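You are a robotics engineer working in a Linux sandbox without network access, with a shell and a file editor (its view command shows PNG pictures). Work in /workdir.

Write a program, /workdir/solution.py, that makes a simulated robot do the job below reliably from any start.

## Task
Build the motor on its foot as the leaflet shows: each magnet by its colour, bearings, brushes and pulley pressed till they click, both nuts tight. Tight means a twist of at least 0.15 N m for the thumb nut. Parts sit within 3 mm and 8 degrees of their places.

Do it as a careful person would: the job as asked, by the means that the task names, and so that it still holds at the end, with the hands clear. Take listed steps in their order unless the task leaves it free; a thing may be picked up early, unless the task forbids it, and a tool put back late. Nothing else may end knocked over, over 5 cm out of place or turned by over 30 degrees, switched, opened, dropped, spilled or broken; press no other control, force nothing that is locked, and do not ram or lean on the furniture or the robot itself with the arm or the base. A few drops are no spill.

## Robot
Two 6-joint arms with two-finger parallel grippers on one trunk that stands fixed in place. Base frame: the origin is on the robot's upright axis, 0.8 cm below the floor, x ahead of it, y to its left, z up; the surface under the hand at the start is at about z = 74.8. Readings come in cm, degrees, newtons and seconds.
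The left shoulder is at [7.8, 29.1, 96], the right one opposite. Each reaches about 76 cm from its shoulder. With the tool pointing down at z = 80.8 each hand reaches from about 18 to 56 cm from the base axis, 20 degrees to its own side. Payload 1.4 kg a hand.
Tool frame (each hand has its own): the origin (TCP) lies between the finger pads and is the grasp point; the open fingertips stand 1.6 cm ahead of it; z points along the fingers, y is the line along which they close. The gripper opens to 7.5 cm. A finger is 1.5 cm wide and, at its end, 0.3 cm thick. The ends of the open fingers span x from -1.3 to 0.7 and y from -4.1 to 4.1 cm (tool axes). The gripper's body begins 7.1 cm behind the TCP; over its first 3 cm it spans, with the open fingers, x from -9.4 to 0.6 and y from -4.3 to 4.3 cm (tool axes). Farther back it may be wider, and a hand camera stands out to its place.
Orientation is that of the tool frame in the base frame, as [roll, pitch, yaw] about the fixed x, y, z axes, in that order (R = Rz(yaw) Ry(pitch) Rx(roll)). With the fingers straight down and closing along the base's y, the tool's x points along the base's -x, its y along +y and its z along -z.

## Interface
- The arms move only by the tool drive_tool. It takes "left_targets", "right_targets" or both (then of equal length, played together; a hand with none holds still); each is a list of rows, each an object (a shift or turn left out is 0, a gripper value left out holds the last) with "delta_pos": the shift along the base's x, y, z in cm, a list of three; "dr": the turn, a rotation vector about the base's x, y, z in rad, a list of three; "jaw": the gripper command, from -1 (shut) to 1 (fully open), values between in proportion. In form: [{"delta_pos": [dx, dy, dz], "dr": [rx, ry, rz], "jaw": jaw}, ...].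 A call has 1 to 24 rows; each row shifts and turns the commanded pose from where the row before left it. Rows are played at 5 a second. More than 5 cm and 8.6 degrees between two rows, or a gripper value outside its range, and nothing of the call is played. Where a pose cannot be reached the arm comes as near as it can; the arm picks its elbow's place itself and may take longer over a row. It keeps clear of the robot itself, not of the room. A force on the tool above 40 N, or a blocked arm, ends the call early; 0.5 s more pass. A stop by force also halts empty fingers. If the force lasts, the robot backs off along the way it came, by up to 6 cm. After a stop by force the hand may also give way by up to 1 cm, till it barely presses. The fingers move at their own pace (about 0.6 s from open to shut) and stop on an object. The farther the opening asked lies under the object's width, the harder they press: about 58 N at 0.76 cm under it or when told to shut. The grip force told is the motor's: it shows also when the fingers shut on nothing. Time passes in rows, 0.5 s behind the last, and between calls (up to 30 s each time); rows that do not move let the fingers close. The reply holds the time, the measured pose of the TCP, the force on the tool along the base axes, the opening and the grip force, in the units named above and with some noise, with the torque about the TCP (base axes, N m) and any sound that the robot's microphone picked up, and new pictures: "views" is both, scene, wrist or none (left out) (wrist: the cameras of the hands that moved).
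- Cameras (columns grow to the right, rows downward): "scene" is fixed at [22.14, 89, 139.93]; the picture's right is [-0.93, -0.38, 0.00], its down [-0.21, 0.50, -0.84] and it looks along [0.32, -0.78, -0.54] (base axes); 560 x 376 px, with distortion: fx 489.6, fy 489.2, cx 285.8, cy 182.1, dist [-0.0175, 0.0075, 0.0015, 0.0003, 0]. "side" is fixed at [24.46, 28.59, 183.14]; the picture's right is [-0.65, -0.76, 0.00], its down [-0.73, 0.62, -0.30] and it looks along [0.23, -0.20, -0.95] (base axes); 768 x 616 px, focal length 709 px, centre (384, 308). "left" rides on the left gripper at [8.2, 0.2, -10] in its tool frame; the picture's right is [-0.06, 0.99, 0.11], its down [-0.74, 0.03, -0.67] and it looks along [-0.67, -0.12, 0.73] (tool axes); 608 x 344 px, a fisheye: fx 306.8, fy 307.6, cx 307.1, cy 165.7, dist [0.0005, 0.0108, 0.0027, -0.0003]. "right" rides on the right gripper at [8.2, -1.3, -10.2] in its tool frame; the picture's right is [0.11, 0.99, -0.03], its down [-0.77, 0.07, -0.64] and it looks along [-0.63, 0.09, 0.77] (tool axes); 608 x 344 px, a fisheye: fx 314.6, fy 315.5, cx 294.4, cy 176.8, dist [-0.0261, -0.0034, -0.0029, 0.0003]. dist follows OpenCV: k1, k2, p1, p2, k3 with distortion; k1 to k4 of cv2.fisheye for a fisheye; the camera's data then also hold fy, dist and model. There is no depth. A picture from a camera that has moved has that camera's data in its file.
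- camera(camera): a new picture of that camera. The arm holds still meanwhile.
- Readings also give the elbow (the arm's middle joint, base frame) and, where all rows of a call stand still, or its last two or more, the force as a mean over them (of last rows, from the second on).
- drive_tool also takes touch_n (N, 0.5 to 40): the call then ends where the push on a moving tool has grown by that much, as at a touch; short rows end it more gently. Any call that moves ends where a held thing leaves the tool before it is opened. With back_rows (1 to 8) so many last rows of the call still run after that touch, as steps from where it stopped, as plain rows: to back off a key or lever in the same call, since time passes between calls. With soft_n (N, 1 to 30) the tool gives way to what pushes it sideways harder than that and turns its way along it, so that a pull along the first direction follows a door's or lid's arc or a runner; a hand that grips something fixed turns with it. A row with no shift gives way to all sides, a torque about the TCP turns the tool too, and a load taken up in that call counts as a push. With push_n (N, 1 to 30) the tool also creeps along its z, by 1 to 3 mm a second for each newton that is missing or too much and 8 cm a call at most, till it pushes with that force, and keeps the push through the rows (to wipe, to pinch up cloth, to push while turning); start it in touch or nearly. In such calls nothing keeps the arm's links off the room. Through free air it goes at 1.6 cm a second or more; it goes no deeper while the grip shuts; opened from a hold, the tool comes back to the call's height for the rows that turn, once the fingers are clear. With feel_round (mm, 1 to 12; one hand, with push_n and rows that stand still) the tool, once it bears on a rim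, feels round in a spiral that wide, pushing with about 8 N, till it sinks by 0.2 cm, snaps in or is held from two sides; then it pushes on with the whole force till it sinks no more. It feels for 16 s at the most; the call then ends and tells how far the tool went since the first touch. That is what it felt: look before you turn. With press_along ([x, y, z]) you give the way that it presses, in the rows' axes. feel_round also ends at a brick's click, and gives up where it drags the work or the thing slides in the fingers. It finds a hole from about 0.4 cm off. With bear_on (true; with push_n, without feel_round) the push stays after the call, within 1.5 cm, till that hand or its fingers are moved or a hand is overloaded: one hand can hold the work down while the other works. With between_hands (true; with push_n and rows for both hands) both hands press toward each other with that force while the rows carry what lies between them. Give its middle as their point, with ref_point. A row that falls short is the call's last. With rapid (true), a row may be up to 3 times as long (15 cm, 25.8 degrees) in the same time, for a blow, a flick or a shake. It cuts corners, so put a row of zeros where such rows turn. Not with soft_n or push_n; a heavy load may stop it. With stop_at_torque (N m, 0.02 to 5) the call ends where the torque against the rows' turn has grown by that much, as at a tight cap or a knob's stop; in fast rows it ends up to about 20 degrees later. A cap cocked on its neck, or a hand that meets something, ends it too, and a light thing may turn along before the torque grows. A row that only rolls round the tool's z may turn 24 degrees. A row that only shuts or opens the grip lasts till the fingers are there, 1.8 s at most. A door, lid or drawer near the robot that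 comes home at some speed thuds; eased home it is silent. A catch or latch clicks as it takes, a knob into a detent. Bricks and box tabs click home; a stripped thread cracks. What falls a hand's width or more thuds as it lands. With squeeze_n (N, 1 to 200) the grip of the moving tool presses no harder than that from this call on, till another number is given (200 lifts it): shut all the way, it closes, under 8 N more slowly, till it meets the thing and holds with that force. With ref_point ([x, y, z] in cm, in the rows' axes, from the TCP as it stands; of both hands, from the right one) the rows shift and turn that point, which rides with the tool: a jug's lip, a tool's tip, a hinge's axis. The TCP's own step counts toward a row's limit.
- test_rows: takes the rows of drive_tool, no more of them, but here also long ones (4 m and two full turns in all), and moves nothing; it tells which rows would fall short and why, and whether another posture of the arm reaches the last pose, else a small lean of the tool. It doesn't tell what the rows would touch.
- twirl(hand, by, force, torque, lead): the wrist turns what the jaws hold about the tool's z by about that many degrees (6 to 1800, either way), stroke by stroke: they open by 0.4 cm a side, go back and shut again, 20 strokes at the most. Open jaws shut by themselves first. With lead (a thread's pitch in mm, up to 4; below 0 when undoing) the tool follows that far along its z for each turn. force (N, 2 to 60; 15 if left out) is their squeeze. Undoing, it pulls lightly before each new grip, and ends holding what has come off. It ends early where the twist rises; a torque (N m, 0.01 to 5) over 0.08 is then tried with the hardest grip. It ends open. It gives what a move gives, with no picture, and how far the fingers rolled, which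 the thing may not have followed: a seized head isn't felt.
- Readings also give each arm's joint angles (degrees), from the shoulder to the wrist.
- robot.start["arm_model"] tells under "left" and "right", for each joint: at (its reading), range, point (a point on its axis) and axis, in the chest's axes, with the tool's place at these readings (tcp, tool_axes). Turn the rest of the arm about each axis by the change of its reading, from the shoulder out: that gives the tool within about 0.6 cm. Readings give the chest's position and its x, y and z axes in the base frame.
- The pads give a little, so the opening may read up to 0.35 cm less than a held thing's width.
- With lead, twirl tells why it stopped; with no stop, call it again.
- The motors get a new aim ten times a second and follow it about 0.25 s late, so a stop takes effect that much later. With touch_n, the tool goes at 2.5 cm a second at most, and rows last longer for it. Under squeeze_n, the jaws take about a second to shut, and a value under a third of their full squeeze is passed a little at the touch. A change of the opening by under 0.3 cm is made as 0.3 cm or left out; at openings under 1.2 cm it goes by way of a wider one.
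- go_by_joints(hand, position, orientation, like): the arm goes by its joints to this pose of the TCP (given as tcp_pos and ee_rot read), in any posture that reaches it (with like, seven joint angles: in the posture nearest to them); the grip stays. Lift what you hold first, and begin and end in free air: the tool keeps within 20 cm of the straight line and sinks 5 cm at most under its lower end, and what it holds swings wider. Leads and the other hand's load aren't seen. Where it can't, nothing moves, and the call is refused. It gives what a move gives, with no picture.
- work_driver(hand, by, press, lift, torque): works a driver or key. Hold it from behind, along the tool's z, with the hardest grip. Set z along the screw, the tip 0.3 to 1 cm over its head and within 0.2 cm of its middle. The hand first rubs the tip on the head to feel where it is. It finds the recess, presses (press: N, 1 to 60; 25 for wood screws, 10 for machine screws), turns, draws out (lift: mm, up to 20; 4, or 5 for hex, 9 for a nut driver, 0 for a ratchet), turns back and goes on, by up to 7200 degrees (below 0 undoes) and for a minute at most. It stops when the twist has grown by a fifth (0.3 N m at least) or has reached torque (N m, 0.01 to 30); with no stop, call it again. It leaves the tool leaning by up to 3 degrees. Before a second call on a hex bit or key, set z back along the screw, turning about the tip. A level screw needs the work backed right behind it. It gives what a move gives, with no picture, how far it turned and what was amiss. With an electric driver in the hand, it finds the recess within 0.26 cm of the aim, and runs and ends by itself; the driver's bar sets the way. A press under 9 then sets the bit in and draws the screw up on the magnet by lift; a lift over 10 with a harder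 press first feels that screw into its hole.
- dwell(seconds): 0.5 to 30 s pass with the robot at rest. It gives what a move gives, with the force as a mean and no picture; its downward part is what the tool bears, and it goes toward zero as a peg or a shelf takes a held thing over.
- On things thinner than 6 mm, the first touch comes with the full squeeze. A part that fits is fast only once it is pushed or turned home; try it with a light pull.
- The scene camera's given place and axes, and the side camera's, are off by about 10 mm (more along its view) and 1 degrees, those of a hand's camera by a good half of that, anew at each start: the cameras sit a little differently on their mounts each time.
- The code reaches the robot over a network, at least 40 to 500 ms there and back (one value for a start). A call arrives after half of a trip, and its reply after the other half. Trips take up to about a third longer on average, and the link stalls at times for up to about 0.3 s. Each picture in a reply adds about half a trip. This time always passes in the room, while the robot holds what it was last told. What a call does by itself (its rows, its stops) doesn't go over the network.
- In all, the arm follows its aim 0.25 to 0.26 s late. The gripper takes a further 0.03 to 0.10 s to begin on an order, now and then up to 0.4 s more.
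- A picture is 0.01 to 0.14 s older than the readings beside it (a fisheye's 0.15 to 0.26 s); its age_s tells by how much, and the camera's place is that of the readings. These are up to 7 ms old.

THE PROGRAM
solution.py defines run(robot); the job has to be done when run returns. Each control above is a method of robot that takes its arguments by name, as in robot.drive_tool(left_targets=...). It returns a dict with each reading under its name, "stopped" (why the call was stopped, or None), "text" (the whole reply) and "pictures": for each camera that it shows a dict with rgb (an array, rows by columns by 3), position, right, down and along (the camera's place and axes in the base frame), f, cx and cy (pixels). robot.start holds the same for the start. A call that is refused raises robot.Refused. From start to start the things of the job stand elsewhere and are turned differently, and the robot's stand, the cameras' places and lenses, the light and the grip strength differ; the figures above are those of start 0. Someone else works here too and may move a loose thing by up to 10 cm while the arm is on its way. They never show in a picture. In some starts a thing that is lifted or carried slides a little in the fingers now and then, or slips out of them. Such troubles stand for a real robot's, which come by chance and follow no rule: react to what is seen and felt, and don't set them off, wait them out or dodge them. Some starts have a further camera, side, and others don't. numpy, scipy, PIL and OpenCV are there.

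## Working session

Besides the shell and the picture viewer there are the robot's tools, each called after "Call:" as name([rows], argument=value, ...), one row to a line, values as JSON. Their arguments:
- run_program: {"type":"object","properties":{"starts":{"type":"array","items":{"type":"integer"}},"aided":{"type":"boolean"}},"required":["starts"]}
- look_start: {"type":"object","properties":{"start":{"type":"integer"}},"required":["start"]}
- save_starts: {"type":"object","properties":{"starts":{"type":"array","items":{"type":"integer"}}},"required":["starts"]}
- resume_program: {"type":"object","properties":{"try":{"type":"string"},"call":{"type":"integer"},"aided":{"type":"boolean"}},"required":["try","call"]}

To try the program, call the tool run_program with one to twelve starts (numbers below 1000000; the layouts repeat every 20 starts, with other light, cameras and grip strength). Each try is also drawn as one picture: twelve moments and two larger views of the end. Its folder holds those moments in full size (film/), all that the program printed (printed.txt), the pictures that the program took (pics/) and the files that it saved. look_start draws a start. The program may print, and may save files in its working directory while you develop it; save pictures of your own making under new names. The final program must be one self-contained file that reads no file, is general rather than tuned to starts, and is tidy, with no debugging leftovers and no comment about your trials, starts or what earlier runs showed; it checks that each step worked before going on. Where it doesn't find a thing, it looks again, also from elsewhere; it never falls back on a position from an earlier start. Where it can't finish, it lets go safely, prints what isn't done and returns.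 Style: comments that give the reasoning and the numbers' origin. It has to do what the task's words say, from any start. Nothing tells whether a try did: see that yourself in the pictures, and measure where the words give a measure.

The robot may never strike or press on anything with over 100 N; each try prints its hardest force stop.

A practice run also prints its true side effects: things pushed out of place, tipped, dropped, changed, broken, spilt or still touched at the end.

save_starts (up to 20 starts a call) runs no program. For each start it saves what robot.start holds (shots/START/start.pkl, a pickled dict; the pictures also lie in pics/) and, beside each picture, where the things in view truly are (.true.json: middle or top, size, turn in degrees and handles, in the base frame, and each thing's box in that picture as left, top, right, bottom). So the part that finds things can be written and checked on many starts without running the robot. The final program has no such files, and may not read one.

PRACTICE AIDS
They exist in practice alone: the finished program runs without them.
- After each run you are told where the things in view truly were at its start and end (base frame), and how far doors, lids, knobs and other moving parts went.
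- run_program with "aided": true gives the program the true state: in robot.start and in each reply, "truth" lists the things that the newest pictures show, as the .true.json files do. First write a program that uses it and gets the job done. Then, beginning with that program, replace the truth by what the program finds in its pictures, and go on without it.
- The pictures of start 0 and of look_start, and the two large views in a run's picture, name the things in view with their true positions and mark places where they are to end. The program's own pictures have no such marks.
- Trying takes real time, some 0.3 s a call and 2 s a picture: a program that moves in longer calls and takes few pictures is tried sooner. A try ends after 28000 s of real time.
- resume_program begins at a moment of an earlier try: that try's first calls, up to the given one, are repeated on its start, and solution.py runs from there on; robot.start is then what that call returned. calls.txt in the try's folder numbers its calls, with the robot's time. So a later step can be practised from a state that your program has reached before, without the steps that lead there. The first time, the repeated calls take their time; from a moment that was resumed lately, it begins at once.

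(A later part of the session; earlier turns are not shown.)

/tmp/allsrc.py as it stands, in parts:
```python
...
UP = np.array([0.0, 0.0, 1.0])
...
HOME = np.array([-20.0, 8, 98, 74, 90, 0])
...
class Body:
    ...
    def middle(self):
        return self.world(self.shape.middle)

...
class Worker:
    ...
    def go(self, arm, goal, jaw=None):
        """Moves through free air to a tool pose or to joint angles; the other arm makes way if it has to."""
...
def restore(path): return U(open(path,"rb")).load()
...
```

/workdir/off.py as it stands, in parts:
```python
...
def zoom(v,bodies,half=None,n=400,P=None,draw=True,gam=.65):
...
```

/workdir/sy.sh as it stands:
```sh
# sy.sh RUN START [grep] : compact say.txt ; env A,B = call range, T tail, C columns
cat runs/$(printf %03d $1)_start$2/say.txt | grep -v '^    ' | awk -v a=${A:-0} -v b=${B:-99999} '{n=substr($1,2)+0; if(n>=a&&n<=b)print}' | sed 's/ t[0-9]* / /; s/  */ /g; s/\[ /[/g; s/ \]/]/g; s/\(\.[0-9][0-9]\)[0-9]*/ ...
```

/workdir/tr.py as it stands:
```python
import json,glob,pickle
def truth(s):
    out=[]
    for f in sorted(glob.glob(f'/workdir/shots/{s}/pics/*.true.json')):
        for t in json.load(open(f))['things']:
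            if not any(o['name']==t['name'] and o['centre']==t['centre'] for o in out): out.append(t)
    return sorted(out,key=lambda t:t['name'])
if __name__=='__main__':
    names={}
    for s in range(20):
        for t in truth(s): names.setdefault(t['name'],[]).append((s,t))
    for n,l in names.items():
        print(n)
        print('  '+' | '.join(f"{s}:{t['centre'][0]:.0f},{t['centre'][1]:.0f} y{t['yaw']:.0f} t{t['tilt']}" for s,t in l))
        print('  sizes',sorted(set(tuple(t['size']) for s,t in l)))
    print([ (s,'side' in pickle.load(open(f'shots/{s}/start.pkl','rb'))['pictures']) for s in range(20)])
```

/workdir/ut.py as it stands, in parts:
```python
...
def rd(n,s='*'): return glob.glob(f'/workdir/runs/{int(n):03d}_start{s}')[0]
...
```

```bash
cd /workdir; T=8 C=200 sh sy.sh 30 8 "TEXT \['(s|l|r)"; for s in 3 5 ; do echo S$s; T=60 C=135 sh sy.sh 30 $s 'turn nut|stroke' | sed 's/<ield.*//' | awk '/turn nut/{print; n=0; next} {print}' | tail -32; done
```

```text
#454 TEXT ['stopped in row 1 (right hand): the held thing left the tool; the commanded pose is now the measured one'] ['stopped in row 1 (right hand)']
S3
#1607 stroke -2/13 -4/12 -5/17 -4/15 -4/17 -7/7 tip [-.3 .05 .54] gap .03 .17 5 
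#1620 stroke -3/13 -3/12 -4/19 -2/13 -2/14 1/8 tip [-.17 .04 .55] gap -.02 .18 5 
#1644 stroke -7/11 -5/13 -1/17 -5/9 -4/16 -4/18 tip [-.25 -.05 .58] gap -.04 .17 5 
#1657 stroke -5/13 -4/16 -3/17 -3/13 -6/19 -2/11 tip [-.22 .04 .58] gap -.06 .17 5 
#1676 stroke -7/12 -4/13 -3/19 -6/12 -2/10 -3/12 tip [-.43 .01 .61] gap -.11 .14 5 
#1689 stroke -4/15 -6/13 -3/19 -0/13 -6/16 -7/9 tip [-.28 .06 .53] gap -.07 .17 5 
#1714 stroke -1/14 -4/19 -2/17 -5/9 -3/9 -3/7 tip [-.43 -.07 .55] gap -.15 .13 5 
#1737 stroke -6/10 -5/12 -4/14 -2/13 -8/1 -2/1 tip [-.26 .04 .51] gap -.17 .12 5 
#1768 stroke -3/10 -3/12 -2/17 -4/13 -3/15 -6/13 tip [-.32 -.03 .76] gap -.16 .14 5 
#1793 stroke -5/11 -6/7 -7/13 -7/8 -8/-7 -4/1 tip [-.21 .02 .55] gap -.18 .13 5 
#1806 stroke -5/13 -5/12 -4/10 -5/8 -5/0 -6/-3 tip [-.25 .01 .52] gap -.09 .14 5 
#1827 stroke -2/13 -6/11 -7/14 -10/8 -5/2 -4/4 tip [-.22 . .58] gap -.25 .13 5 
#1852 stroke -7/10 -4/9 -2/8 -5/8 -4/9 -7/-5 tip [-.25 .02 .58] gap -.31 .14 5 
#1877 stroke -5/20 -6/14 -3/7 -2/12 -7/-1 -2/-0 tip [-.29 -.08 .52] gap -.21 .12 5 
#1890 stroke -5/12 -6/11 -5/13 -6/8 -4/5 -3/-2 tip [-.16 -. .52] gap .19 .32 5 
#1903 stroke -5/12 -4/8 -5/15 -7/5 -3/12 -6/-4 tip [-.13 -.03 .49] gap .32 .22 5 
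#1909 stroke 25/27 tip [-.02 .03 .43] gap .31 .36 5 
#1909 turn nut 3.9 .1 -inf left 80.0 -115.0
#1944 stroke 31/42 tip [-.29 -.05 .57] gap -.01 .14 5 
#1944 turn nut -3.9 .25 -inf left -60.0 -160.0
#1970 turn nut -3.9 .1 -inf left 80.0 -120.0
#1992 stroke 44/74 tip [-.05 -.04 .37] gap .04 .15 5 
#1992 turn nut 3.9 .1 -inf left -65.0 -160.0
#2009 stroke 8/38 35/71 tip [-.03 .04 .45] gap .01 .56 5 
#2009 turn nut -3.9 .25 -inf left 80.0 -120.0
#2031 stroke 46/69 tip [-.01 -.1 .37] gap .04 .57 5 
#2031 turn nut 3.9 .25 -inf left -65.0 -160.0
#2045 stroke 10/43 16/46 48/80 tip [-.02 .04 .57] gap .02 .53 5 
#2045 turn nut -3.9 .25 -inf left 80.0 -120.0
#2067 stroke 43/74 tip [.01 -.01 .39] gap .03 .54 5 
#2067 turn nut 3.9 .25 -inf left -65.0 -160.0
#2098 stroke 17/40 13/36 44/75 tip [-.04 -.06 .58] gap -.00 .52 5 
S5
#1500 stroke -7/14 tip [-.08 .14 .33] gap .35 .48 6 
#1519 stroke -6/12 tip [-.1 -.02 .28] gap .31 .46 6 
#1532 stroke -5/8 tip [-.02 .05 .26] gap .29 .46 6 
#1542 stroke -5/2 tip [-.12 .13 .3] gap .16 .47 6 
#1565 stroke 1/5 -2/5 -5/4 1/3 -1/5 -8/3 -8/9 -3/9 -3/1 -7/-2 tip [-.04 .12 .25] gap .15 .48 6 
#1589 stroke -4/7 -6/10 1/8 -3/6 -6/2 -5/4 -4/3 -0/2 -8/1 -4/-2 tip [-. .01 .36] gap .12 .47 6 
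#1589 turn nut -3.9 .1 -inf right 120.0 -75.0
#1620 stroke -2/16 -3/6 -0/7 -3/7 -7/4 -3/0 -3/8 -4/-0 -3/11 -3/6 tip [.03 -.03 .08] gap .08 .50 6 
#1638 stroke -4/8 -2/8 -6/9 -3/7 -3/9 -2/9 -2/12 -4/11 -5/11 -7/4 tip [-.01 .13 .31] gap .04 .51 6 
#1658 stroke -4/15 -1/10 -4/8 -1/6 -5/10 -5/12 -0/4 -3/11 -7/6 -5/-1 tip [-.02 .13 .29] gap -.02 .52 6 
#1666 stroke -3/14 -2/16 12/23 tip [-.04 -.07 .37] gap -.01 .57 6 
#1666 turn nut 3.9 .1 -inf left -60.0 -170.0
#1688 stroke -4/8 -2/9 0/14 -1/15 3/6 3/11 tip [.31 .08 .63] gap .02 .27 6 
#1706 stroke -5/7 1/8 -3/6 -2/11 -5/16 -1/7 tip [-.22 .22 .5] gap .03 .31 6 
#1724 stroke 0/6 0/15 -4/13 1/19 -2/18 -5/10 tip [.02 .25 .7] gap .01 .31 6 
#1743 stroke -3/11 -3/8 -3/11 -2/15 -5/10 -4/13 tip [.1 .28 .83] gap -.02 .27 6 
#1765 stroke 1/15 1/11 -2/12 0/16 0/15 -5/3 tip [-. .3 .61] gap -.03 .33 6 
#1784 stroke -1/6 -2/11 0/14 -3/5 2/10 0/13 tip [-.04 .34 .74] gap -.04 .34 6 
#1807 stroke 2/7 2/7 -1/7 2/7 2/15 2/4 tip [-.12 .29 .64] gap -.03 .32 6 
#1836 turn nut -3.9 .1 -inf right 120.0 -75.0
#1854 stroke 42/53 tip [.08 -.15 .39] gap .01 .58 6 
#1854 turn nut 3.9 .1 -inf left -60.0 -170.0
#1886 stroke 0/14 7/16 4/19 7/19 8/22 6/26 tip [.05 .18 .63] gap -.02 .31 6 
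#1893 stroke 5/25 13/22 tip [.01 .04 .38] gap -.01 .43 6 
#1893 turn nut -3.9 .25 -inf right 120.0 -75.0
#1906 stroke 42/57 tip [.03 -.12 .46] gap .00 .58 6 
#1906 turn nut 3.9 .25 -inf left -60.0 -170.0
#1927 stroke 12/24 16/30 17/31 22/35 47/61 tip [.1 .15 .58] gap .01 .42 6 
#1927 turn nut -3.9 .25 -inf right 120.0 -75.0
#1940 stroke 38/47 tip [.01 -.13 .39] gap -.01 .61 6 
#1940 turn nut 3.9 .25 -inf left -60.0 -170.0
#1958 stroke 44/59 tip [-. .09 .59] gap -.04 .55 6 
```

```bash
cd /workdir; T=60 C=130 sh sy.sh 30 3 "heard|=====|magnet at|CHECK .*magnet|FAIL" | head -60; for s in 4 5 6 8; do echo S$s $(grep -c 'heard: snap' runs/030_start$s/say.txt) $(grep -o "heard: [a-z ,]*" runs/030_start$s/say.txt | grep -v snap | tr '\n' ' '); done; ls runs/030_start3 | grep -v -E 'ck_|snap_'; cat runs/030_start3/printed.txt | tail -5
```

```text
#0 ===== 0 finding the parts
#43 ===== 1 placing the foot
#160 ===== 2 the lower bearing
#215 TEXT ['heard: snap'] ['heard']
#217 ===== 3 the red magnet
#252 TEXT ['heard: snap'] ['heard']
#256 CHECK red magnet [-2.16 .17 -.14 .01 -.01 .05] sup .52 194 <gnet [34.7 4.7] y3 t0 [74.9 79.4]>
#256 ===== 4 the blue magnet
#288 magnet at [-.04 -.22 .1] [-.77 1. .22] <gnet [34.6 8.1] y-179 t178 [74.9 79.5]>
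#290 magnet at [-.08 -.29 .1] [-1.39 .97 -.17]
#311 magnet at [-.05 -.24 .11] [-1.48 1.15 .04] <gnet [34.6 8.1] y-179 t178 [74.9 79.5]>
#313 magnet at [-.08 -.27 .1] [-1.76 1.1 -.3]
#421 magnet at [.19 -.36 .52] [-1.35 1.03 -.14] <gnet [35.0 7.9] y1 t3 [75.5 80.0]>
#423 magnet at [.19 -.47 .53] [-1.87 1.06 -.36]
#444 magnet at [.26 -.45 .61] [-1.43 .75 -.45] <gnet [34.9 7.8] y-1 t1 [75.5 80.0]>
#446 magnet at [.19 -.57 .63] [-2.19 .67 -.52]
#584 magnet at [-.08 -.14 .03] [-.2 .24 -.05] <gnet [34.5 8.1] y-179 t180 [74.9 79.4]>
#586 magnet at [. -.23 .01] [-.59 -.18 -.35]
#610 magnet at [.37 -.45 .56] [-2.1 -.35 -.8] <gnet [34.9 7.9] y-179 t179 [75.5 80.0]>
#612 magnet at [.34 -.58 .54] [-2.58 -.09 -.99]
#696 CHECK blue magnet [.66 -.33 -.59 .01 -.07 .05] sup .54 201 <gnet [34.6 8.2] y-178 t180 [74.9 79.3]>
#696 ===== 5 the armature
#774 ===== 6 the spacer
#832 ===== 7 the can
#835 FAILURE the can isn't where it was ['fit_can', 'bring', 'fetch', 'pinch'] <foot [34.6 6.4] y1 t0 [73.3 82.9]> <ture [34.6 6.4
#917 ===== 8 the shield
#974 ===== 9 the upper bearing
#1040 TEXT ['heard: snap'] ['heard']
#1042 ===== 10 the first brush
#1093 TEXT ['heard: snap'] ['heard']
#1096 ===== 11 the second brush
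#1169 TEXT ['heard: snap'] ['heard']
#1172 ===== 12 the first nut
#1215 FAILURE the nut slipped out ['start_nut', 'bring', 'fetch', 'lift', 'slide', 'follow', 'play'] <foot [34.6 6.4] y1 t0 [73.3 
#1465 ===== 13 the second nut
#1571 ===== 14 tightening the nuts
#1958 FAILURE the hand was stopped as it turned ['tighten_nuts', 'turn_nut', 'swing'] <foot [34.7 6.8] y-1 t0 [73.3 82.9]> <ture [
#2098 ===== 15 the fan
#2145 ===== 16 the pulley
#2222 TEXT ['heard: snap'] ['heard']
S4 7
S5 7
S6 7
S8 7
calls.txt
film
film.png
log.pkl
pics
printed.txt
say.txt
solution.py
Trouble: the can isn't where it was.
Trouble: the nut slipped out.
Trouble: the hand was stopped as it turned.
```

```bash
cd /workdir; A=256 B=700 T=70 C=150 sh sy.sh 30 3 | grep -v -E 'vague|refit'
```

```text
#288 magnet at [-.04 -.22 .1] [-.77 1. .22] <gnet [34.6 8.1] y-179 t178 [74.9 79.5]>
#290 magnet at [-.08 -.29 .1] [-1.39 .97 -.17]
#294 weight .8 hold change [-.16 -3.19 .42 -.2 .01 -.1] sup .60 123 [.14 .17 .32 .09 .07 .23]
#309 aimed 1.4 [-.05 -. .] h .54 [-.12 .2 .28]
#311 magnet at [-.05 -.24 .11] [-1.48 1.15 .04] <gnet [34.6 8.1] y-179 t178 [74.9 79.5]>
#313 magnet at [-.08 -.27 .1] [-1.76 1.1 -.3]
#319 weight .9 hold change [-.79 -2.14 -.01 -.1 .03 -.11] sup .71 86 [.33 .25 .18 .93 .68 .63]
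#322 down [.62 .65 -.09 -.26 .11 -.]
#325 rests [.01 .14 .06 .02] sup .55 <gnet [39.8 -9.7] y61 t90 [73.3 74.8]>
#325 fetch blue magnet hops 2 cost 9.9 .9s
#329 pick blue magnet right lean 18 open 6.1 [.01 .01 -.02 .01] sup .53
#340 width 4.24 4.31 skew -0 moved [. .05 .01 .02] sup .54
#344 weight .7 hold change [-.04 1.61 .58 .04 .02 -.12] sup .59 90 [.18 .29 .15 .13 1.07 .75]
#347 down [-.74 .66 .32 -.23 -.27 .1]
#350 rests [-. . .07 .01] sup .54 <gnet [33.6 -6.1] y-179 t90 [73.3 74.8]>
#350 fetch blue magnet hops 1 cost 7.9 .5s
#356 pick blue magnet left lean 44 open 6.1 [. . . .] sup .00
#397 width 4.24 4.31 skew -0 moved [. . . .] sup .00
#409 weight .8 hold change [.02 -3.81 -1.02 -.53 -.1 -.19] sup .45 152 [.17 .19 .43 .14 .08 .1]
#419 aimed 1.4 [-.04 .01 .] h .55 [.56 .32 .1]
#421 magnet at [.19 -.36 .52] [-1.35 1.03 -.14] <gnet [35.0 7.9] y1 t3 [75.5 80.0]>
#423 magnet at [.19 -.47 .53] [-1.87 1.06 -.36]
#427 weight .8 hold change [1.49 1.31 .29 .13 -.19 -.04] sup .56 152 [.13 .17 .43 .12 .09 .1]
#442 aimed 1.4 [-.01 -.03 .] h .63 [.48 .01 -.13]
#444 magnet at [.26 -.45 .61] [-1.43 .75 -.45] <gnet [34.9 7.8] y-1 t1 [75.5 80.0]>
#446 magnet at [.19 -.57 .63] [-2.19 .67 -.52]
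#453 weight .8 hold change [.14 -.62 -.53 -.01 .01 -.02] sup .68 91 [.41 .24 .19 .97 .66 .61]
#456 down [.26 .74 -.25 -.22 .02 .09]
#459 rests [.04 -.14 .15 .] sup .49 <gnet [39.5 -9.7] y-118 t90 [73.3 74.8]>
#459 fetch blue magnet hops 2 cost 10.5 1.2s
#463 pick blue magnet right lean 20 open 6.1 [. -.02 .03 .01] sup .46
#472 width 4.24 4.31 skew 1 moved [-.01 .03 .01 .03] sup .44
#475 weight .7 hold change [-.42 .91 -.05 .05 -. -.08] sup .59 130 [.26 .16 .13 .87 .67 .71]
#478 down [-.58 .76 .08 -.27 -.17 .03]
#481 rests [-.01 -.05 . .02] sup .55 <gnet [33.6 -6.1] y-58 t90 [73.3 74.8]>
#481 fetch blue magnet hops 2 cost 9.9 1.4s
#485 pick blue magnet left lean 17 open 6.1 [. -.44 -.4 .07] sup .53
#526 width 4.24 4.31 skew 0 moved [.02 .61 .32 -.03] sup .49
#530 weight .7 hold change [1.16 .88 -.23 .05 -.03 -.01] sup .54 118 [.34 .28 .16 .9 .43 .84]
#533 down [.31 .29 .53 -.18 .22 .07]
#536 rests [. .13 -.01 .01] sup .46 <gnet [33.9 -5.7] y122 t90 [73.3 74.8]>
#536 fetch blue magnet hops 1 cost 8.8 .8s
#540 pick blue magnet left lean -29 open 4.9 [. .04 -. .] sup .52
#556 width 4.25 4.31 skew -0 moved [.02 .05 -.01 .] sup .55
#566 weight .9 hold change [-.06 1.28 .6 .06 .01 -.04] sup .54 187 [.27 .18 .3 .08 .1 .05]
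#582 aimed 1.1 [-.01 -.02 .] h .45 [-.12 -.89 .02]
#584 magnet at [-.08 -.14 .03] [-.2 .24 -.05] <gnet [34.5 8.1] y-179 t180 [74.9 79.4]>
#586 magnet at [. -.23 .01] [-.59 -.18 -.35]
#590 weight .9 hold change [.66 -.21 -.15 .07 -.02 -.01] sup .46 186 [.26 .18 .35 .08 .11 .05]
#608 aimed 1.4 [-. -.01 .] h .63 [-.28 -.27 -.11]
#610 magnet at [.37 -.45 .56] [-2.1 -.35 -.8] <gnet [34.9 7.9] y-179 t179 [75.5 80.0]>
#612 magnet at [.34 -.58 .54] [-2.58 -.09 -.99]
#616 weight .9 hold change [-.61 2.87 .27 .01 .02 -.14] sup .53 214 [.21 .14 .27 .07 .09 .05]
#691 aimed inf [-.09 -.06 .] h .62 [-.97 .3 .29]
#696 CHECK blue magnet [.66 -.33 -.59 .01 -.07 .05] sup .54 201 <gnet [34.6 8.2] y-178 t180 [74.9 79.3]>
#696 CHECKPOINT 04
#696 ===== 5 the armature
#696 fetch armature hops 1 cost 3.5 .4s
#698 pick armature right lean 10 open 2.6 [.06 .08 -.01 .01] sup .47
```

```bash
cd /workdir; grep -n -A32 '^def make_shapes\|^SHAPES\|def magnet' src/d_shapes.py | cut -c1-210 | head -60; for r in 30_start4 30_start5 30_start6 30_start8 30_start10 30_start11 30_start9; do echo $r; A=0 T=12 C=90 sh sy.sh 30 ${r#*start} 'magnet at|CHECK .*magnet'; done
```

```text
110:SHAPES = {
111-    "foot": Shape(
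112-        Prism("dark", 0, 0.3, oblong(9.0, 5.0)), Prism("dark", 0.3, 1.18, oblong(12.34, 8.34)),
113-        Prism("red", 1.18, 1.2, oblong(4.08, 0.82, 0, -3.54)), Prism("blue", 1.18, 1.2, oblong(4.08, 0.82, 0, 3.54)),
114-        Prism("light", 1.18, 1.53, circle(2.9)), Prism("light", 1.53, 2.17, circle(1.77), circle(1.29)),
115-        Prism("light", 1.53, 2.17, sector(1.7, 2.59, 0, 26)), Prism("light", 1.53, 2.17, sector(1.7, 2.59, 180, 26)),
116-        Prism("steel", 1.18, 9.55, circle(0.23, STUD)), Prism("steel", 1.18, 9.55, circle(0.23, -STUD))),
117-    "bearing": Shape(Prism("steel", 0, 0.8, circle(1.19), circle(0.44)), Prism("orange", -0.01, 0.81, circle(1.0), circle(0.64))),
118-    "red magnet": Shape(Prism("red", 0, 4.4, sector(1.97, 2.55, 90, 58))),
119-    "blue magnet": Shape(Prism("blue", 0, 4.4, sector(1.97, 2.55, 90, 58))),
120-    "armature": Shape(
121-        Prism("steel", 0, 10.88, circle(0.39)), Prism("copper", 1.1, 4.7, circle(1.4)), Prism("steel", 1.5, 4.1, circle(1.66)),
122-        Prism("copper", 4.7, 5.08, circle(2.33))),
123-    "spacer": Shape(Prism("brass", 0, 0.8, circle(0.79), circle(0.43))),
124-    "can": Shape(Prism("steel", 0, 6.2, circle(2.89), circle(2.65))),
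125-    "shield": Shape(
126-        Prism("light", 0, 0.85, hull(circle(2.9), circle(0.9, STUD), circle(0.9, -STUD)), circle(0.48), circle(0.29, STUD),
127-              circle(0.29, -STUD), oblong(0.84, 0.65, 0, WINDOW), oblong(0.84, 0.65, 0, -WINDOW)),
128-        Prism("light", 0.85, 1.28, circle(1.43), circle(1.23))),
129-    "brush": Shape(Prism("dark", 0, 1.72, oblong(0.8, 0.56)), Prism("yellow", 1.72, 2.95, oblong(1.18, 0.8))),
130-    "nut": Shape(Prism("brass", 0, 0.4, circle(0.6), circle(0.28)), Prism("brass", 0.4, 1.3, circle(1.08), circle(0.28))),
131-    "fan": Shape(
132-        Prism("cream", 0, 2.0, circle(0.92), circle(0.42)), Prism("cream", 0.8, 1.0, circle(2.5), circle(0.6)),
133-        *[Prism("cream", 1.0, 1.8, oblong(1.7, 0.19, 1.64, 0, 45 * k)) for k in range(8)]),
134-    "pulley": Shape(
135-        Prism("dark", 0, 0.2, circle(1.2), circle(0.6)), Prism("dark", 0, 1.4, circle(0.85), circle(0.43)),
136-        Prism("dark", 1.2, 1.4, circle(1.2), circle(0.6))),
137-    "block": Shape(
138-        Prism("wood", 0, 0.6, oblong(14.0, 5.0)),
139-        Prism("wood", 0, 2.4, oblong(15.0, 6.0), circle(1.75, POCKET), *(oblong(0.9, 0.7, x) for x in SLOTS))),
140-}
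141-
142-
30_start4
#332 magnet at [. .02 .01] [.59 .61 -1.23] <gnet [33.5 7.5] y179 t179 [75.8 80.4]>
#334 magnet at [.01 .05 .] [.83 .71 -1.71]
#348 magnet at [-.02 .03 .02] [.81 .51 .57] <gnet [33.4 7.5] y-179 t179 [75.8 80.4]>
#350 magnet at [-.01 .06 .03] [.87 .58 .07]
#448 CHECK red magnet [1.67 -.32 .43 .02 -.03 -.04] sup .50 200 <gnet [33.4 7.6] y1 t0 [75
#503 magnet at [-.16 -.23 .11] [-1.77 1.31 .63] <gnet [33.3 11.1] y-179 t178 [75.9 80.5]>
#505 magnet at [-.15 -.31 .09] [-2.5 .93 .3]
#588 magnet at [-.12 -.21 .18] [-2.37 2.27 .78] <gnet [33.4 11.1] y-179 t177 [75.8 80.6]>
#590 magnet at [-.1 -.27 .15] [-2.8 1.65 .09]
#665 CHECK blue magnet [-.31 -.26 .19 -.02 -.07 .02] sup .61 109 <gnet [33.4 11.1] y0 t0 [
30_start5
#317 magnet at [.2 -.3 .56] [.2 .26 -.21] <gnet [35.8 1.1] y-179 t2 [75.8 80.0]>
#319 magnet at [.19 -.38 .57] [.32 .47 .01]
#341 CHECK red magnet [-1.72 .06 .98 . -.11 .] sup .60 183 <gnet [35.6 1.3] y-178 t0 [75.2
#479 CHECK blue magnet [-.95 .12 .7 . -.12 -.02] sup .56 189 <gnet [35.6 -1.9] y-179 t0 [7
30_start6
#237 CHECK red magnet [-1.93 .25 -.02 -.01 -.13 -.02] sup .53 220 <gnet [36.7 2.3] y-169 t
#340 CHECK blue magnet [.11 .1 .27 .01 -.08 -.02] sup .56 89 <gnet [37.4 -1.1] y-169 t0 [7
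30_start8
#275 magnet at [.01 -.05 .1] [-.56 1.87 -.43] <gnet [36.8 1.3] y0 t178 [76.3 80.9]>
#277 magnet at [.02 -.06 .1] [-.8 2. -.63]
#286 magnet at [-.03 .04 .09] [.12 -.27 .62] <gnet [36.7 1.3] y1 t178 [76.3 80.8]>
#288 magnet at [-.09 -.1 .09] [-.32 -.08 .44]
#405 CHECK red magnet [1.43 -.23 -.14 .01 -.1 .13] sup .61 191 <gnet [36.7 1.2] y178 t0 [7
#649 magnet at [-.11 -.26 .05] [.99 -.42 -.91] <gnet [36.5 -2.6] y-3 t179 [76.3 80.8]>
#651 magnet at [-.09 -.25 .06] [1.76 -.82 -2.19]
#667 magnet at [-.1 -.13 .03] [1.02 .15 -.72] <gnet [36.5 -2.4] y-2 t179 [76.3 80.8]>
#669 magnet at [-.09 -.12 .02] [1.94 -.35 -2.1]
#892 CHECK blue magnet [1.35 -.12 -.9 .01 -.11 -.01] sup .61 171 <gnet [36.6 -2.2] y178 t0
30_start10
#333 magnet at [-.14 .2 .08] [.38 .27 .92] <gnet [34.5 6.2] y-163 t5 [75.6 80.2]>
#335 magnet at [-.1 .03 .07] [-.07 .16 .45]
#360 CHECK red magnet [-1.91 .29 1.7 -. -.16 -.] sup .56 195 <gnet [34.7 5.8] y-165 t0 [75
#437 magnet at [.16 -.16 .11] [-.4 .42 1.26] <gnet [35.7 2.2] y-165 t1 [75.7 80.2]>
#442 CHECK blue magnet [1.98 -.4 1.56 .01 -.06 -.] sup .50 190 <gnet [35.5 2.4] y-165 t0 [
30_start11
#229 magnet at [-.09 -.12 -.02] [-.99 .23 .72] <gnet [34.6 10.4] y-18 t1 [75.0 79.6]>
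#234 CHECK red magnet [.46 .79 .88 .01 -.03 -.06] sup .54 196 <gnet [34.7 10.5] y-17 t0 [7
#329 magnet at [-.04 -.18 .06] [-1.37 .97 .11] <gnet [35.9 13.9] y162 t178 [74.9 79.6]>
#331 magnet at [-.12 -.25 .05] [-2.36 1.02 .12]
#342 magnet at [-.05 -.12 .13] [1.09 .86 1.11] <gnet [35.8 13.8] y164 t178 [74.9 79.7]>
#344 magnet at [-.12 -.14 .11] [.46 .66 .74]
#410 CHECK blue magnet [1.06 -1.68 -1.25 .02 -.13 .02] sup .52 156 <gnet [35.8 13.9] y-16 
30_start9
#344 CHECK red magnet [-.55 .71 .78 . -.09 -.01] sup .52 106 <gnet [34.4 4.8] y-13 t0 [76.
```

```bash
cd /workdir; ls runs/030_start5/*lost* runs/030_start*/*lost* 2>/dev/null; T=14 C=120 A=1560 B=1900 sh sy.sh 30 3 'moved'; T=10 C=120 A=1660 B=1830 sh sy.sh 30 5 'moved'; cat > t_.py <<'E'
from off import *
f=glob.glob(rd(30,5)+'/*lost*')[0];V,B,H=restore(f);v=V[0]
M=[b for b in B if np.linalg.norm(b.T[:2,3]-B[0].T[:2,3])<5]
print(v.sure,v.patches,v.T[:3,3],np.sqrt(np.diag(np.linalg.inv(v.information)))*[57,57,57,1,1,1],v.arm.side)
a=zoom(v,M,half=8,n=688,P=M[0].middle()+2*UP)
b=cv2.resize(v.rgb[:,:,::-1],None,fx=2,fy=2)
cv2.imwrite('/tmp/a.png',np.hstack([a,b]))
E
export OMP_NUM_THREADS=1; python3 t_.py | head
```

```text
runs/030_start5/snap_21_lost.pkl
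runs/030_start5/snap_21_lost.pkl
#1605 motor moved [-. .13 .22] sup .23 .34 694 27
#1607 motor moved [-.02 -.25 -.19] sup .19 .34 789 99
#1618 motor moved [.03 .15 .06] sup .23 .33 693 86
#1655 motor moved [.4 -.02 -.12] sup .30 .32 694 106
#1687 motor moved [-.4 .11 .14] sup .22 .33 707 71
#1850 motor moved [-1.16 .06 .06] sup .31 .31 725 72
#1875 motor moved [.07 .04 .23] sup .19 .29 732 41
#1877 motor moved [.48 -.19 -.22] sup .22 .30 801 98
False 1 [39.34  0.4  93.92] [0.2  0.22 0.26 0.08 0.12 0.11] left
```

View /tmp/a.png

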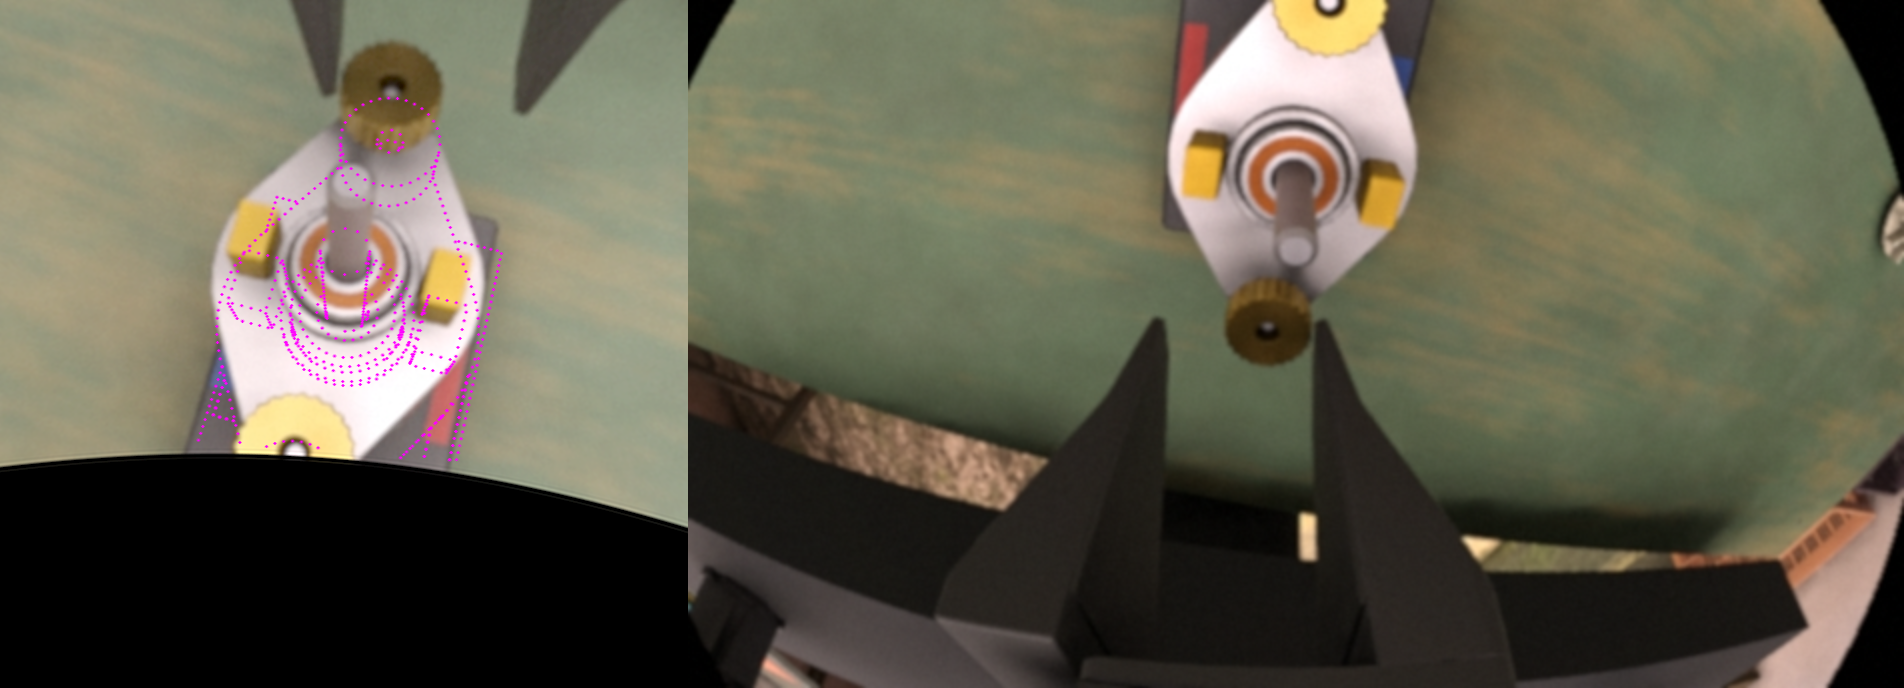

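```bash
cd /workdir; sed -n '1,200p' src/e_table.py
```

```text
# ---------------------------------------------------------------- the table's grain as a map

GRID = 8                               # map cells per cm: a hand camera's resolution from 38 cm
MAP_LOW, MAP_SIZE = np.array([16.0, -72.0]), (76 * GRID, 160 * GRID)
BLOCK = 24                             # cells per patch: 3 cm hold several streaks of the grain
# What the calibrated arm model leaves open: degrees per joint, then rad and cm at the camera.
JOINT_DOUBT = np.array([0.14, 0.1, 0.1, 0.16, 0.16, 0.2])
POSE_DOUBT = np.array([0.001] * 3 + [0.03] * 3)


class View:
    """One picture of a hand camera with the arm's state; T is the best estimate of the camera's pose."""

    def __init__(self, arm, picture):
        self.arm, self.lens, self.rgb = arm, arm.lens, np.ascontiguousarray(picture["rgb"])
        self.q = arm.kin.refine(arm.q, stated_pose(picture) @ inverse(arm.stated_mount))
        self.slack, self.width = arm.slack.copy(), arm.width
        self.T = self.predicted()
        self.other_hand = (arm.other.tool(), arm.other.width)
        self.floats = None

    @property
    def free(self):
        return hand_mask(self.arm, self.width)

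    def image(self):
        if self.floats is None:
            self.floats = self.rgb.astype(np.float32)
        return self.floats

    def hands(self):
        return (self.T @ inverse(self.arm.mount), self.width), self.other_hand

    def angles(self):
        return self.q + self.arm.bend(self.q) - self.slack

    def predicted(self):
        return self.arm.kin.forward(self.angles()) @ self.arm.mount

    def jacobian(self):
        return self.arm.kin.jacobian(self.angles(), self.T[:3, 3]) * math.radians(1)

    def doubt(self):
        J = self.jacobian() * JOINT_DOUBT
        return J @ J.T + np.diag(POSE_DOUBT ** 2)

    def project(self, points):
        return self.lens.project((points - self.T[:3, 3]) @ self.T[:3, :3])

    def shows(self, uv):
        return sample(self.free, uv) > 0.99

    def logs(self):
        return np.log(blur(self.rgb.astype(np.float32), 0.9) + 8)


def tints(logs):
    """Two colour measures free of brightness: the first is even all over the table, the second shows its grain."""
    return logs @ np.array([[-0.4, 1.0], [1.0, -0.7], [-0.6, -0.3]], np.float32)


class Grain:
    """The grain on a piece of the map, with weights that say where it is known."""

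    def __init__(self, texture, weight, soft=0.0):
        self.texture = blur(texture, soft) if soft else texture
        self.weight = weight
        self.inner = cv2.erode((weight > 0).astype(np.float32), disc(2))
        self.dx, self.dy = cv2.Sobel(self.texture, -1, 1, 0) / 8, cv2.Sobel(self.texture, -1, 0, 1) / 8

    def flow(self, other):
        """Patch centres, how far the other's grain lies from this one's there (cells), and root weights."""
        rows, columns = (n // BLOCK for n in self.texture.shape)
        both = self.inner * other.inner

        def mean(x):
            return cv2.resize((x * both)[:rows * BLOCK, :columns * BLOCK], (columns, rows), interpolation=cv2.INTER_AREA)

        full = mean(1) > 0.5
        if not full.any():
            return np.zeros((0, 2)), np.zeros((0, 2)), np.zeros((0, 2, 2))
        change = self.texture - other.texture
        # Products of the two pictures' gradients: their noise is independent and drops out.
        mixed = mean(self.dx * other.dy + self.dy * other.dx) / 2
        H = np.stack([mean(self.dx * other.dx), mixed, mixed, mean(self.dy * other.dy)], -1)[full].reshape(-1, 2, 2).astype(float)
        pull = np.stack([mean((self.dx + other.dx) * change), mean((self.dy + other.dy) * change)], -1)[full] / 2
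        values, vectors = np.linalg.eigh(H)
        noise = mean(change * change)[full] + 1e-7
        good = (values[:, 0] > 1e-9) & (mean(self.texture * other.texture)[full] > 0.6 * noise)
        # About 20 independent samples lie in a patch.
        weight = np.sqrt(20 * values[good] / noise[good, None])[..., None] * vectors[good].transpose(0, 2, 1) * GRID
        return (np.argwhere(full)[good][:, ::-1] + 0.5) * BLOCK, np.linalg.solve(H[good], pull[good][..., None])[..., 0], weight


class Table:
    """The table top's height and grain. Matching pictures on it finds where the cameras truly were."""

    def __init__(self, height):
        self.z = height
        self.tint = {}
        self.sum, self.weight = np.zeros(MAP_SIZE[::-1], np.float32), np.zeros(MAP_SIZE[::-1], np.float32)

    def points(self, cells):
        xy = cells / GRID + MAP_LOW
        return np.concatenate([xy, np.full(xy.shape[:-1] + (1,), self.z)], -1)

    def learn_colour(self, views):
        for side in {view.arm.side for view in views}:
            seen = []
            for view in views:
                if view.arm.side == side:
                    uv, sharp = self.lookup(view)
                    uv = uv[::8, 14 * GRID:46 * GRID:8][sharp[::8, 14 * GRID:46 * GRID:8] > 0]
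                    seen.append(sample(tints(view.logs()), uv[view.shows(uv)]))
            self.tint[side] = np.median(np.concatenate(seen), 0)

    def lookup(self, view, window=None):
        """For each map cell its pixel in the view, and a weight that falls with the pixel's size on the table."""
        (x0, y0), (x1, y1) = window or ((0, 0), MAP_SIZE)
        coarse = np.stack(np.meshgrid(np.arange(x0, x1, 4), np.arange(y0, y1, 4)), -1) + 1.5
        points = self.points(coarse)
        stretch = ((points - view.T[:3, 3]) ** 2).sum(-1) / max(view.T[2, 3] - self.z, 0.1)
        fine = cv2.resize(np.dstack([view.project(points), stretch]).astype(np.float32), (x1 - x0, y1 - y0))
        return np.ascontiguousarray(fine[..., :2]), (fine[..., 2] < 110) / (1 + (fine[..., 2] / 45) ** 4)

    def grain(self, view, window=None, hidden=None):
        logs = view.logs()
        tint = tints(logs)
        edge = np.sqrt((cv2.Sobel(logs, -1, 1, 0) ** 2 + cv2.Sobel(logs, -1, 0, 1) ** 2).sum(-1)) / 8
        bare = (np.abs(tint[..., 0] - self.tint[view.arm.side][0]) < 0.08) & (edge < 0.06)
        bare = cv2.morphologyEx(bare.astype(np.uint8), cv2.MORPH_CLOSE, disc(1)) * view.free
        bare = cv2.erode(bare if hidden is None else bare * ~hidden, disc(2))
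        uv, sharp = self.lookup(view, window)
        known = ((cv2.remap(bare, uv, None, cv2.INTER_LINEAR) > 0.99) & (sharp > 0)).astype(np.float32)
        flat = cv2.remap(np.ascontiguousarray(tint[..., 1]), uv, None, cv2.INTER_LINEAR) * known
        # A band pass: without the sensor's grain, and without the slow changes of the light.
        texture = blur(flat, 1) / (blur(known, 1) + 1e-5) - blur(flat, 6) / (blur(known, 6) + 1e-5)
        return texture * known, (known * sharp).astype(np.float32)

    def rays(self, view, cells):
        return unit(apply(inverse(view.T), self.points(cells)))

    def hits(self, T, rays):
        """Where a camera's rays meet the table, and how that changes as the camera turns and shifts."""
        d = rays @ T[:3, :3].T
        reach = d * ((self.z - T[2, 3]) / d[:, 2:])
        slide = np.concatenate([np.tile(np.eye(2), (len(d), 1, 1)), (-d[:, :2] / d[:, 2:])[..., None]], -1)
        return T[:2, 3] + reach[:, :2], np.concatenate([np.cross(reach[:, None], slide), slide], -1)

    def coarse_matches(self, views):
        """Features of the grain, for pictures that may still be 10 cm out of register."""
        sift, found, matches = cv2.SIFT_create(contrastThreshold=0.02, edgeThreshold=30), [], []
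        for view in views:
            texture, weight = self.grain(view)
            image = np.clip(128 + 2000 * texture, 0, 255).astype(np.uint8)
            keys = list({k.pt: k for k in sift.detect(image, cv2.erode((weight > 0).astype(np.uint8), disc(4)))}.values())
            for key in keys:
                key.angle = 0
            keys, codes = sift.compute(image, keys)
            found.append((np.array([k.pt for k in keys]), codes))
        for i, j in itertools.combinations(range(len(views)), 2):
            if min(len(found[i][0]), len(found[j][0])) < 10:
                continue
            pairs = [a for a, b in cv2.BFMatcher().knnMatch(found[i][1], found[j][1], 2) if a.distance < 0.8 * b.distance]
            a, b = found[i][0][[p.queryIdx for p in pairs]], found[j][0][[p.trainIdx for p in pairs]]
            near = np.linalg.norm(a - b, axis=1) < 15 * GRID
            if near.sum() < 8:
                continue
            warp, agree = cv2.estimateAffine2D(a[near], b[near], ransacReprojThreshold=5)
            if warp is not None and agree.sum() >= 8 and np.abs(warp[:, :2] - np.eye(2)).max() < 0.5:
                keep = np.flatnonzero(near)[agree[:, 0] > 0]
                matches.append((i, j, self.rays(views[i], a[keep]), self.rays(views[j], b[keep]),
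                                np.tile(np.eye(2) / 0.15, (len(keep), 1, 1))))
        return matches

    def fine_matches(self, views):
        grains, matches = [Grain(*self.grain(view)) for view in views], []
        for i, j in itertools.combinations(range(len(views)), 2):
            cells, shift, weight = grains[i].flow(grains[j])
            if len(cells) >= 4:
                matches.append((i, j, self.rays(views[i], cells - shift / 2), self.rays(views[j], cells + shift / 2), weight))
        return matches

    def adjust(self, arms, views, matches, rounds):
        """Least squares over the cameras' poses, each arm's joint offsets and camera mount, and the table's height."""
        count = len(views)
        size = 6 * count + 15 * len(arms) + 1
        heights = [view.T[2, 3] - self.z for view in views]
        for left in range(rounds, 0, -1):
            H, g = np.zeros((size, size)), np.zeros(size)

            def add(index, J, r, information=None):
                JT = J.T if information is None else J.T @ information
                H[np.ix_(index, index)] += JT @ J
                g[index] += JT @ r

            for i, j, a, b, weight in matches:
                (x, Ja), (y, Jb) = self.hits(views[i].T, a), self.hits(views[j].T, b)
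```

```bash
cd /workdir; sed -n '232,270p' src/e_table.py; sed -n '36,90p' src/f_fit.py; cat ed.py
```

```text
            self.z += step[-1]

    def calibrate(self, arms, views):
        self.learn_colour(views)
        self.adjust(arms, views, self.coarse_matches(views), 10)
        for _ in range(2):
            self.adjust(arms, views, self.fine_matches(views), 3)
        for view in views:
            texture, weight = self.grain(view)
            self.sum += texture * weight
            self.weight += weight

    def register(self, view, hidden=None):
        """Corrects a new picture's camera pose by the map; the arm's model fills in what the grain leaves open."""
        middle = (view.T[:2, 3] + 16 * view.T[:2, 2] - MAP_LOW) * GRID
        low = np.clip((middle - 30 * GRID).astype(int), 0, np.array(MAP_SIZE) - 60 * GRID)
        window = (tuple(low), tuple(low + 60 * GRID))
        cut = np.s_[low[1]:low[1] + 60 * GRID, low[0]:low[0] + 60 * GRID]
        mapped = self.sum[cut] / (self.weight[cut] + 1e-6)
        expected, information = view.predicted(), np.linalg.inv(2 * view.doubt())
        H = information
        for soft in (2.0, 0.8, 0.0):
            texture, known = self.grain(view, window, hidden)
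            cells, shift, weight = Grain(texture, known, soft).flow(Grain(mapped, self.weight[cut], soft))
            rays, places = self.rays(view, cells + low - shift / 2), self.points(cells + low + shift / 2)[:, :2]
            for tolerance in (12, 5, 2, 2):
                x, J = self.hits(view.T, rays)
                r = (weight @ (x - places)[..., None])[..., 0]
                trust = 1 / np.hypot(1, np.linalg.norm(r, axis=1) / tolerance)
                J, r = (weight @ J * trust[:, None, None]).reshape(-1, 6), (r * trust[:, None]).ravel()
                H = J.T @ J + information
                view.T = moved(view.T, -np.linalg.solve(H, J.T @ r + information @ difference(view.T, expected)))
        view.information, view.sure = H, len(cells) > 15
        view.patches = len(cells)


def align(profiles, pivot, basis, offset, search, zoom=0.0):
    """The twist basis @ x that lays expected edges on seen ones; x + offset is a priori normal with unit spread.

    Returns x, its covariance, the share of the edges that is then found, and how large things look against their models.
    """
    Js = [p.jacobian(pivot) @ basis for p in profiles]
    size = basis.shape[1]
    x = np.zeros(size)
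    if search:
        rng = np.random.default_rng(0)
        # Trials are spread where the pictures can tell them apart, and draw together round the best ones.
        pixels = math.sqrt(np.mean(np.vstack(Js) ** 2) * size)
        trials = np.vstack([x, rng.normal(0, 1.1, (900, size)) - offset])
        for spread in (0.3, 0.1, 0.0):
            merit = -0.004 * ((trials + offset) ** 2).sum(1)
            for p, J in zip(profiles, Js):
                soft = math.hypot(pixels * spread, 1.2)
                table = np.minimum(2.5 * soft * gaussian_filter1d(p.strength[::2], soft, axis=1, mode="constant"), 1)
                table[:, [0, -1]] = 0
                k = np.clip((J[::2] @ trials.T - p.offsets[0]) * 2 + 0.5, 0, table.shape[1] - 1).astype(int)
                merit += np.take_along_axis(table, k, 1).sum(0) * 2 / sum(map(len, Js))
            best = trials[np.argsort(-merit)[:10]]
            trials = np.vstack([best, np.repeat(best, 50, 0) + rng.normal(0, spread + 1e-9, (500, size))])
        x = best[0]
    # A thing's size in a picture tells its distance only roughly, so each view may scale it a little.
    count = len(profiles)
    Js = [np.c_[J, np.outer(p.jacobian(pivot)[:, 3:] @ (pivot - p.view.T[:3, 3]) * zoom, own)] for p, J, own in zip(profiles, Js, np.eye(count))]
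    x, offset = np.pad(x, (0, count)), np.pad(offset, (0, count))
    for width in (2.0, 1.4, 1.0, 0.8, 0.8):
        H, g, found = np.eye(len(x)), x + offset, []
        for p, J in zip(profiles, Js):
            place, strength = p.peaks(J @ x, width)
            miss = J @ x - place
            found.append(strength / (1 + (miss / width) ** 2) ** 2)
            # Half a pixel of error per edge point; neighbours share much of theirs.
            weight = found[-1] / 0.5 ** 2 * min(1, 150 / len(J))
            H, g = H + J.T @ (J * weight[:, None]), g + J.T @ (miss * weight)
        x = x - np.linalg.solve(H, g)
    return x[:size], np.linalg.inv(H)[:size, :size], np.concatenate(found).mean(), 1 - zoom * np.average(x[size:], weights=[f.sum() + 1 for f in found])


def unhidden(view, points, others):
    """Which points the view shows, with the hands as they stood and the other bodies in the way."""
    eye = view.T[:3, 3]
    seen = sample(view.lens.lit, view.project(points), cv2.INTER_NEAREST) > 0
    for tool, width in view.hands():
        a, b = (apply(inverse(tool), p) for p in (points, eye))
        for piece in HAND:
            seen &= ~piece.blocks(a, b, width, 0.14)
    rays = unit(eye - points)
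    for other in others:
        seen &= other.entries(points, rays, 0.025).min(0) > np.linalg.norm(eye - points, axis=-1)
    return seen
def sub(f,*pairs):
    s=open(f).read()
    for a,b in zip(pairs[::2],pairs[1::2]):
        assert s.count(a)==1,(f,a,s.count(a)); s=s.replace(a,b)
    open(f,'w').write(s)
def between(f,a,b,new):
    s=open(f).read();assert s.count(a)==1,(f,a,s.count(a));i=s.index(a);j=s.index(b,i+1) if b else len(s)
    open(f,'w').write(s[:i]+new+s[j:])
```

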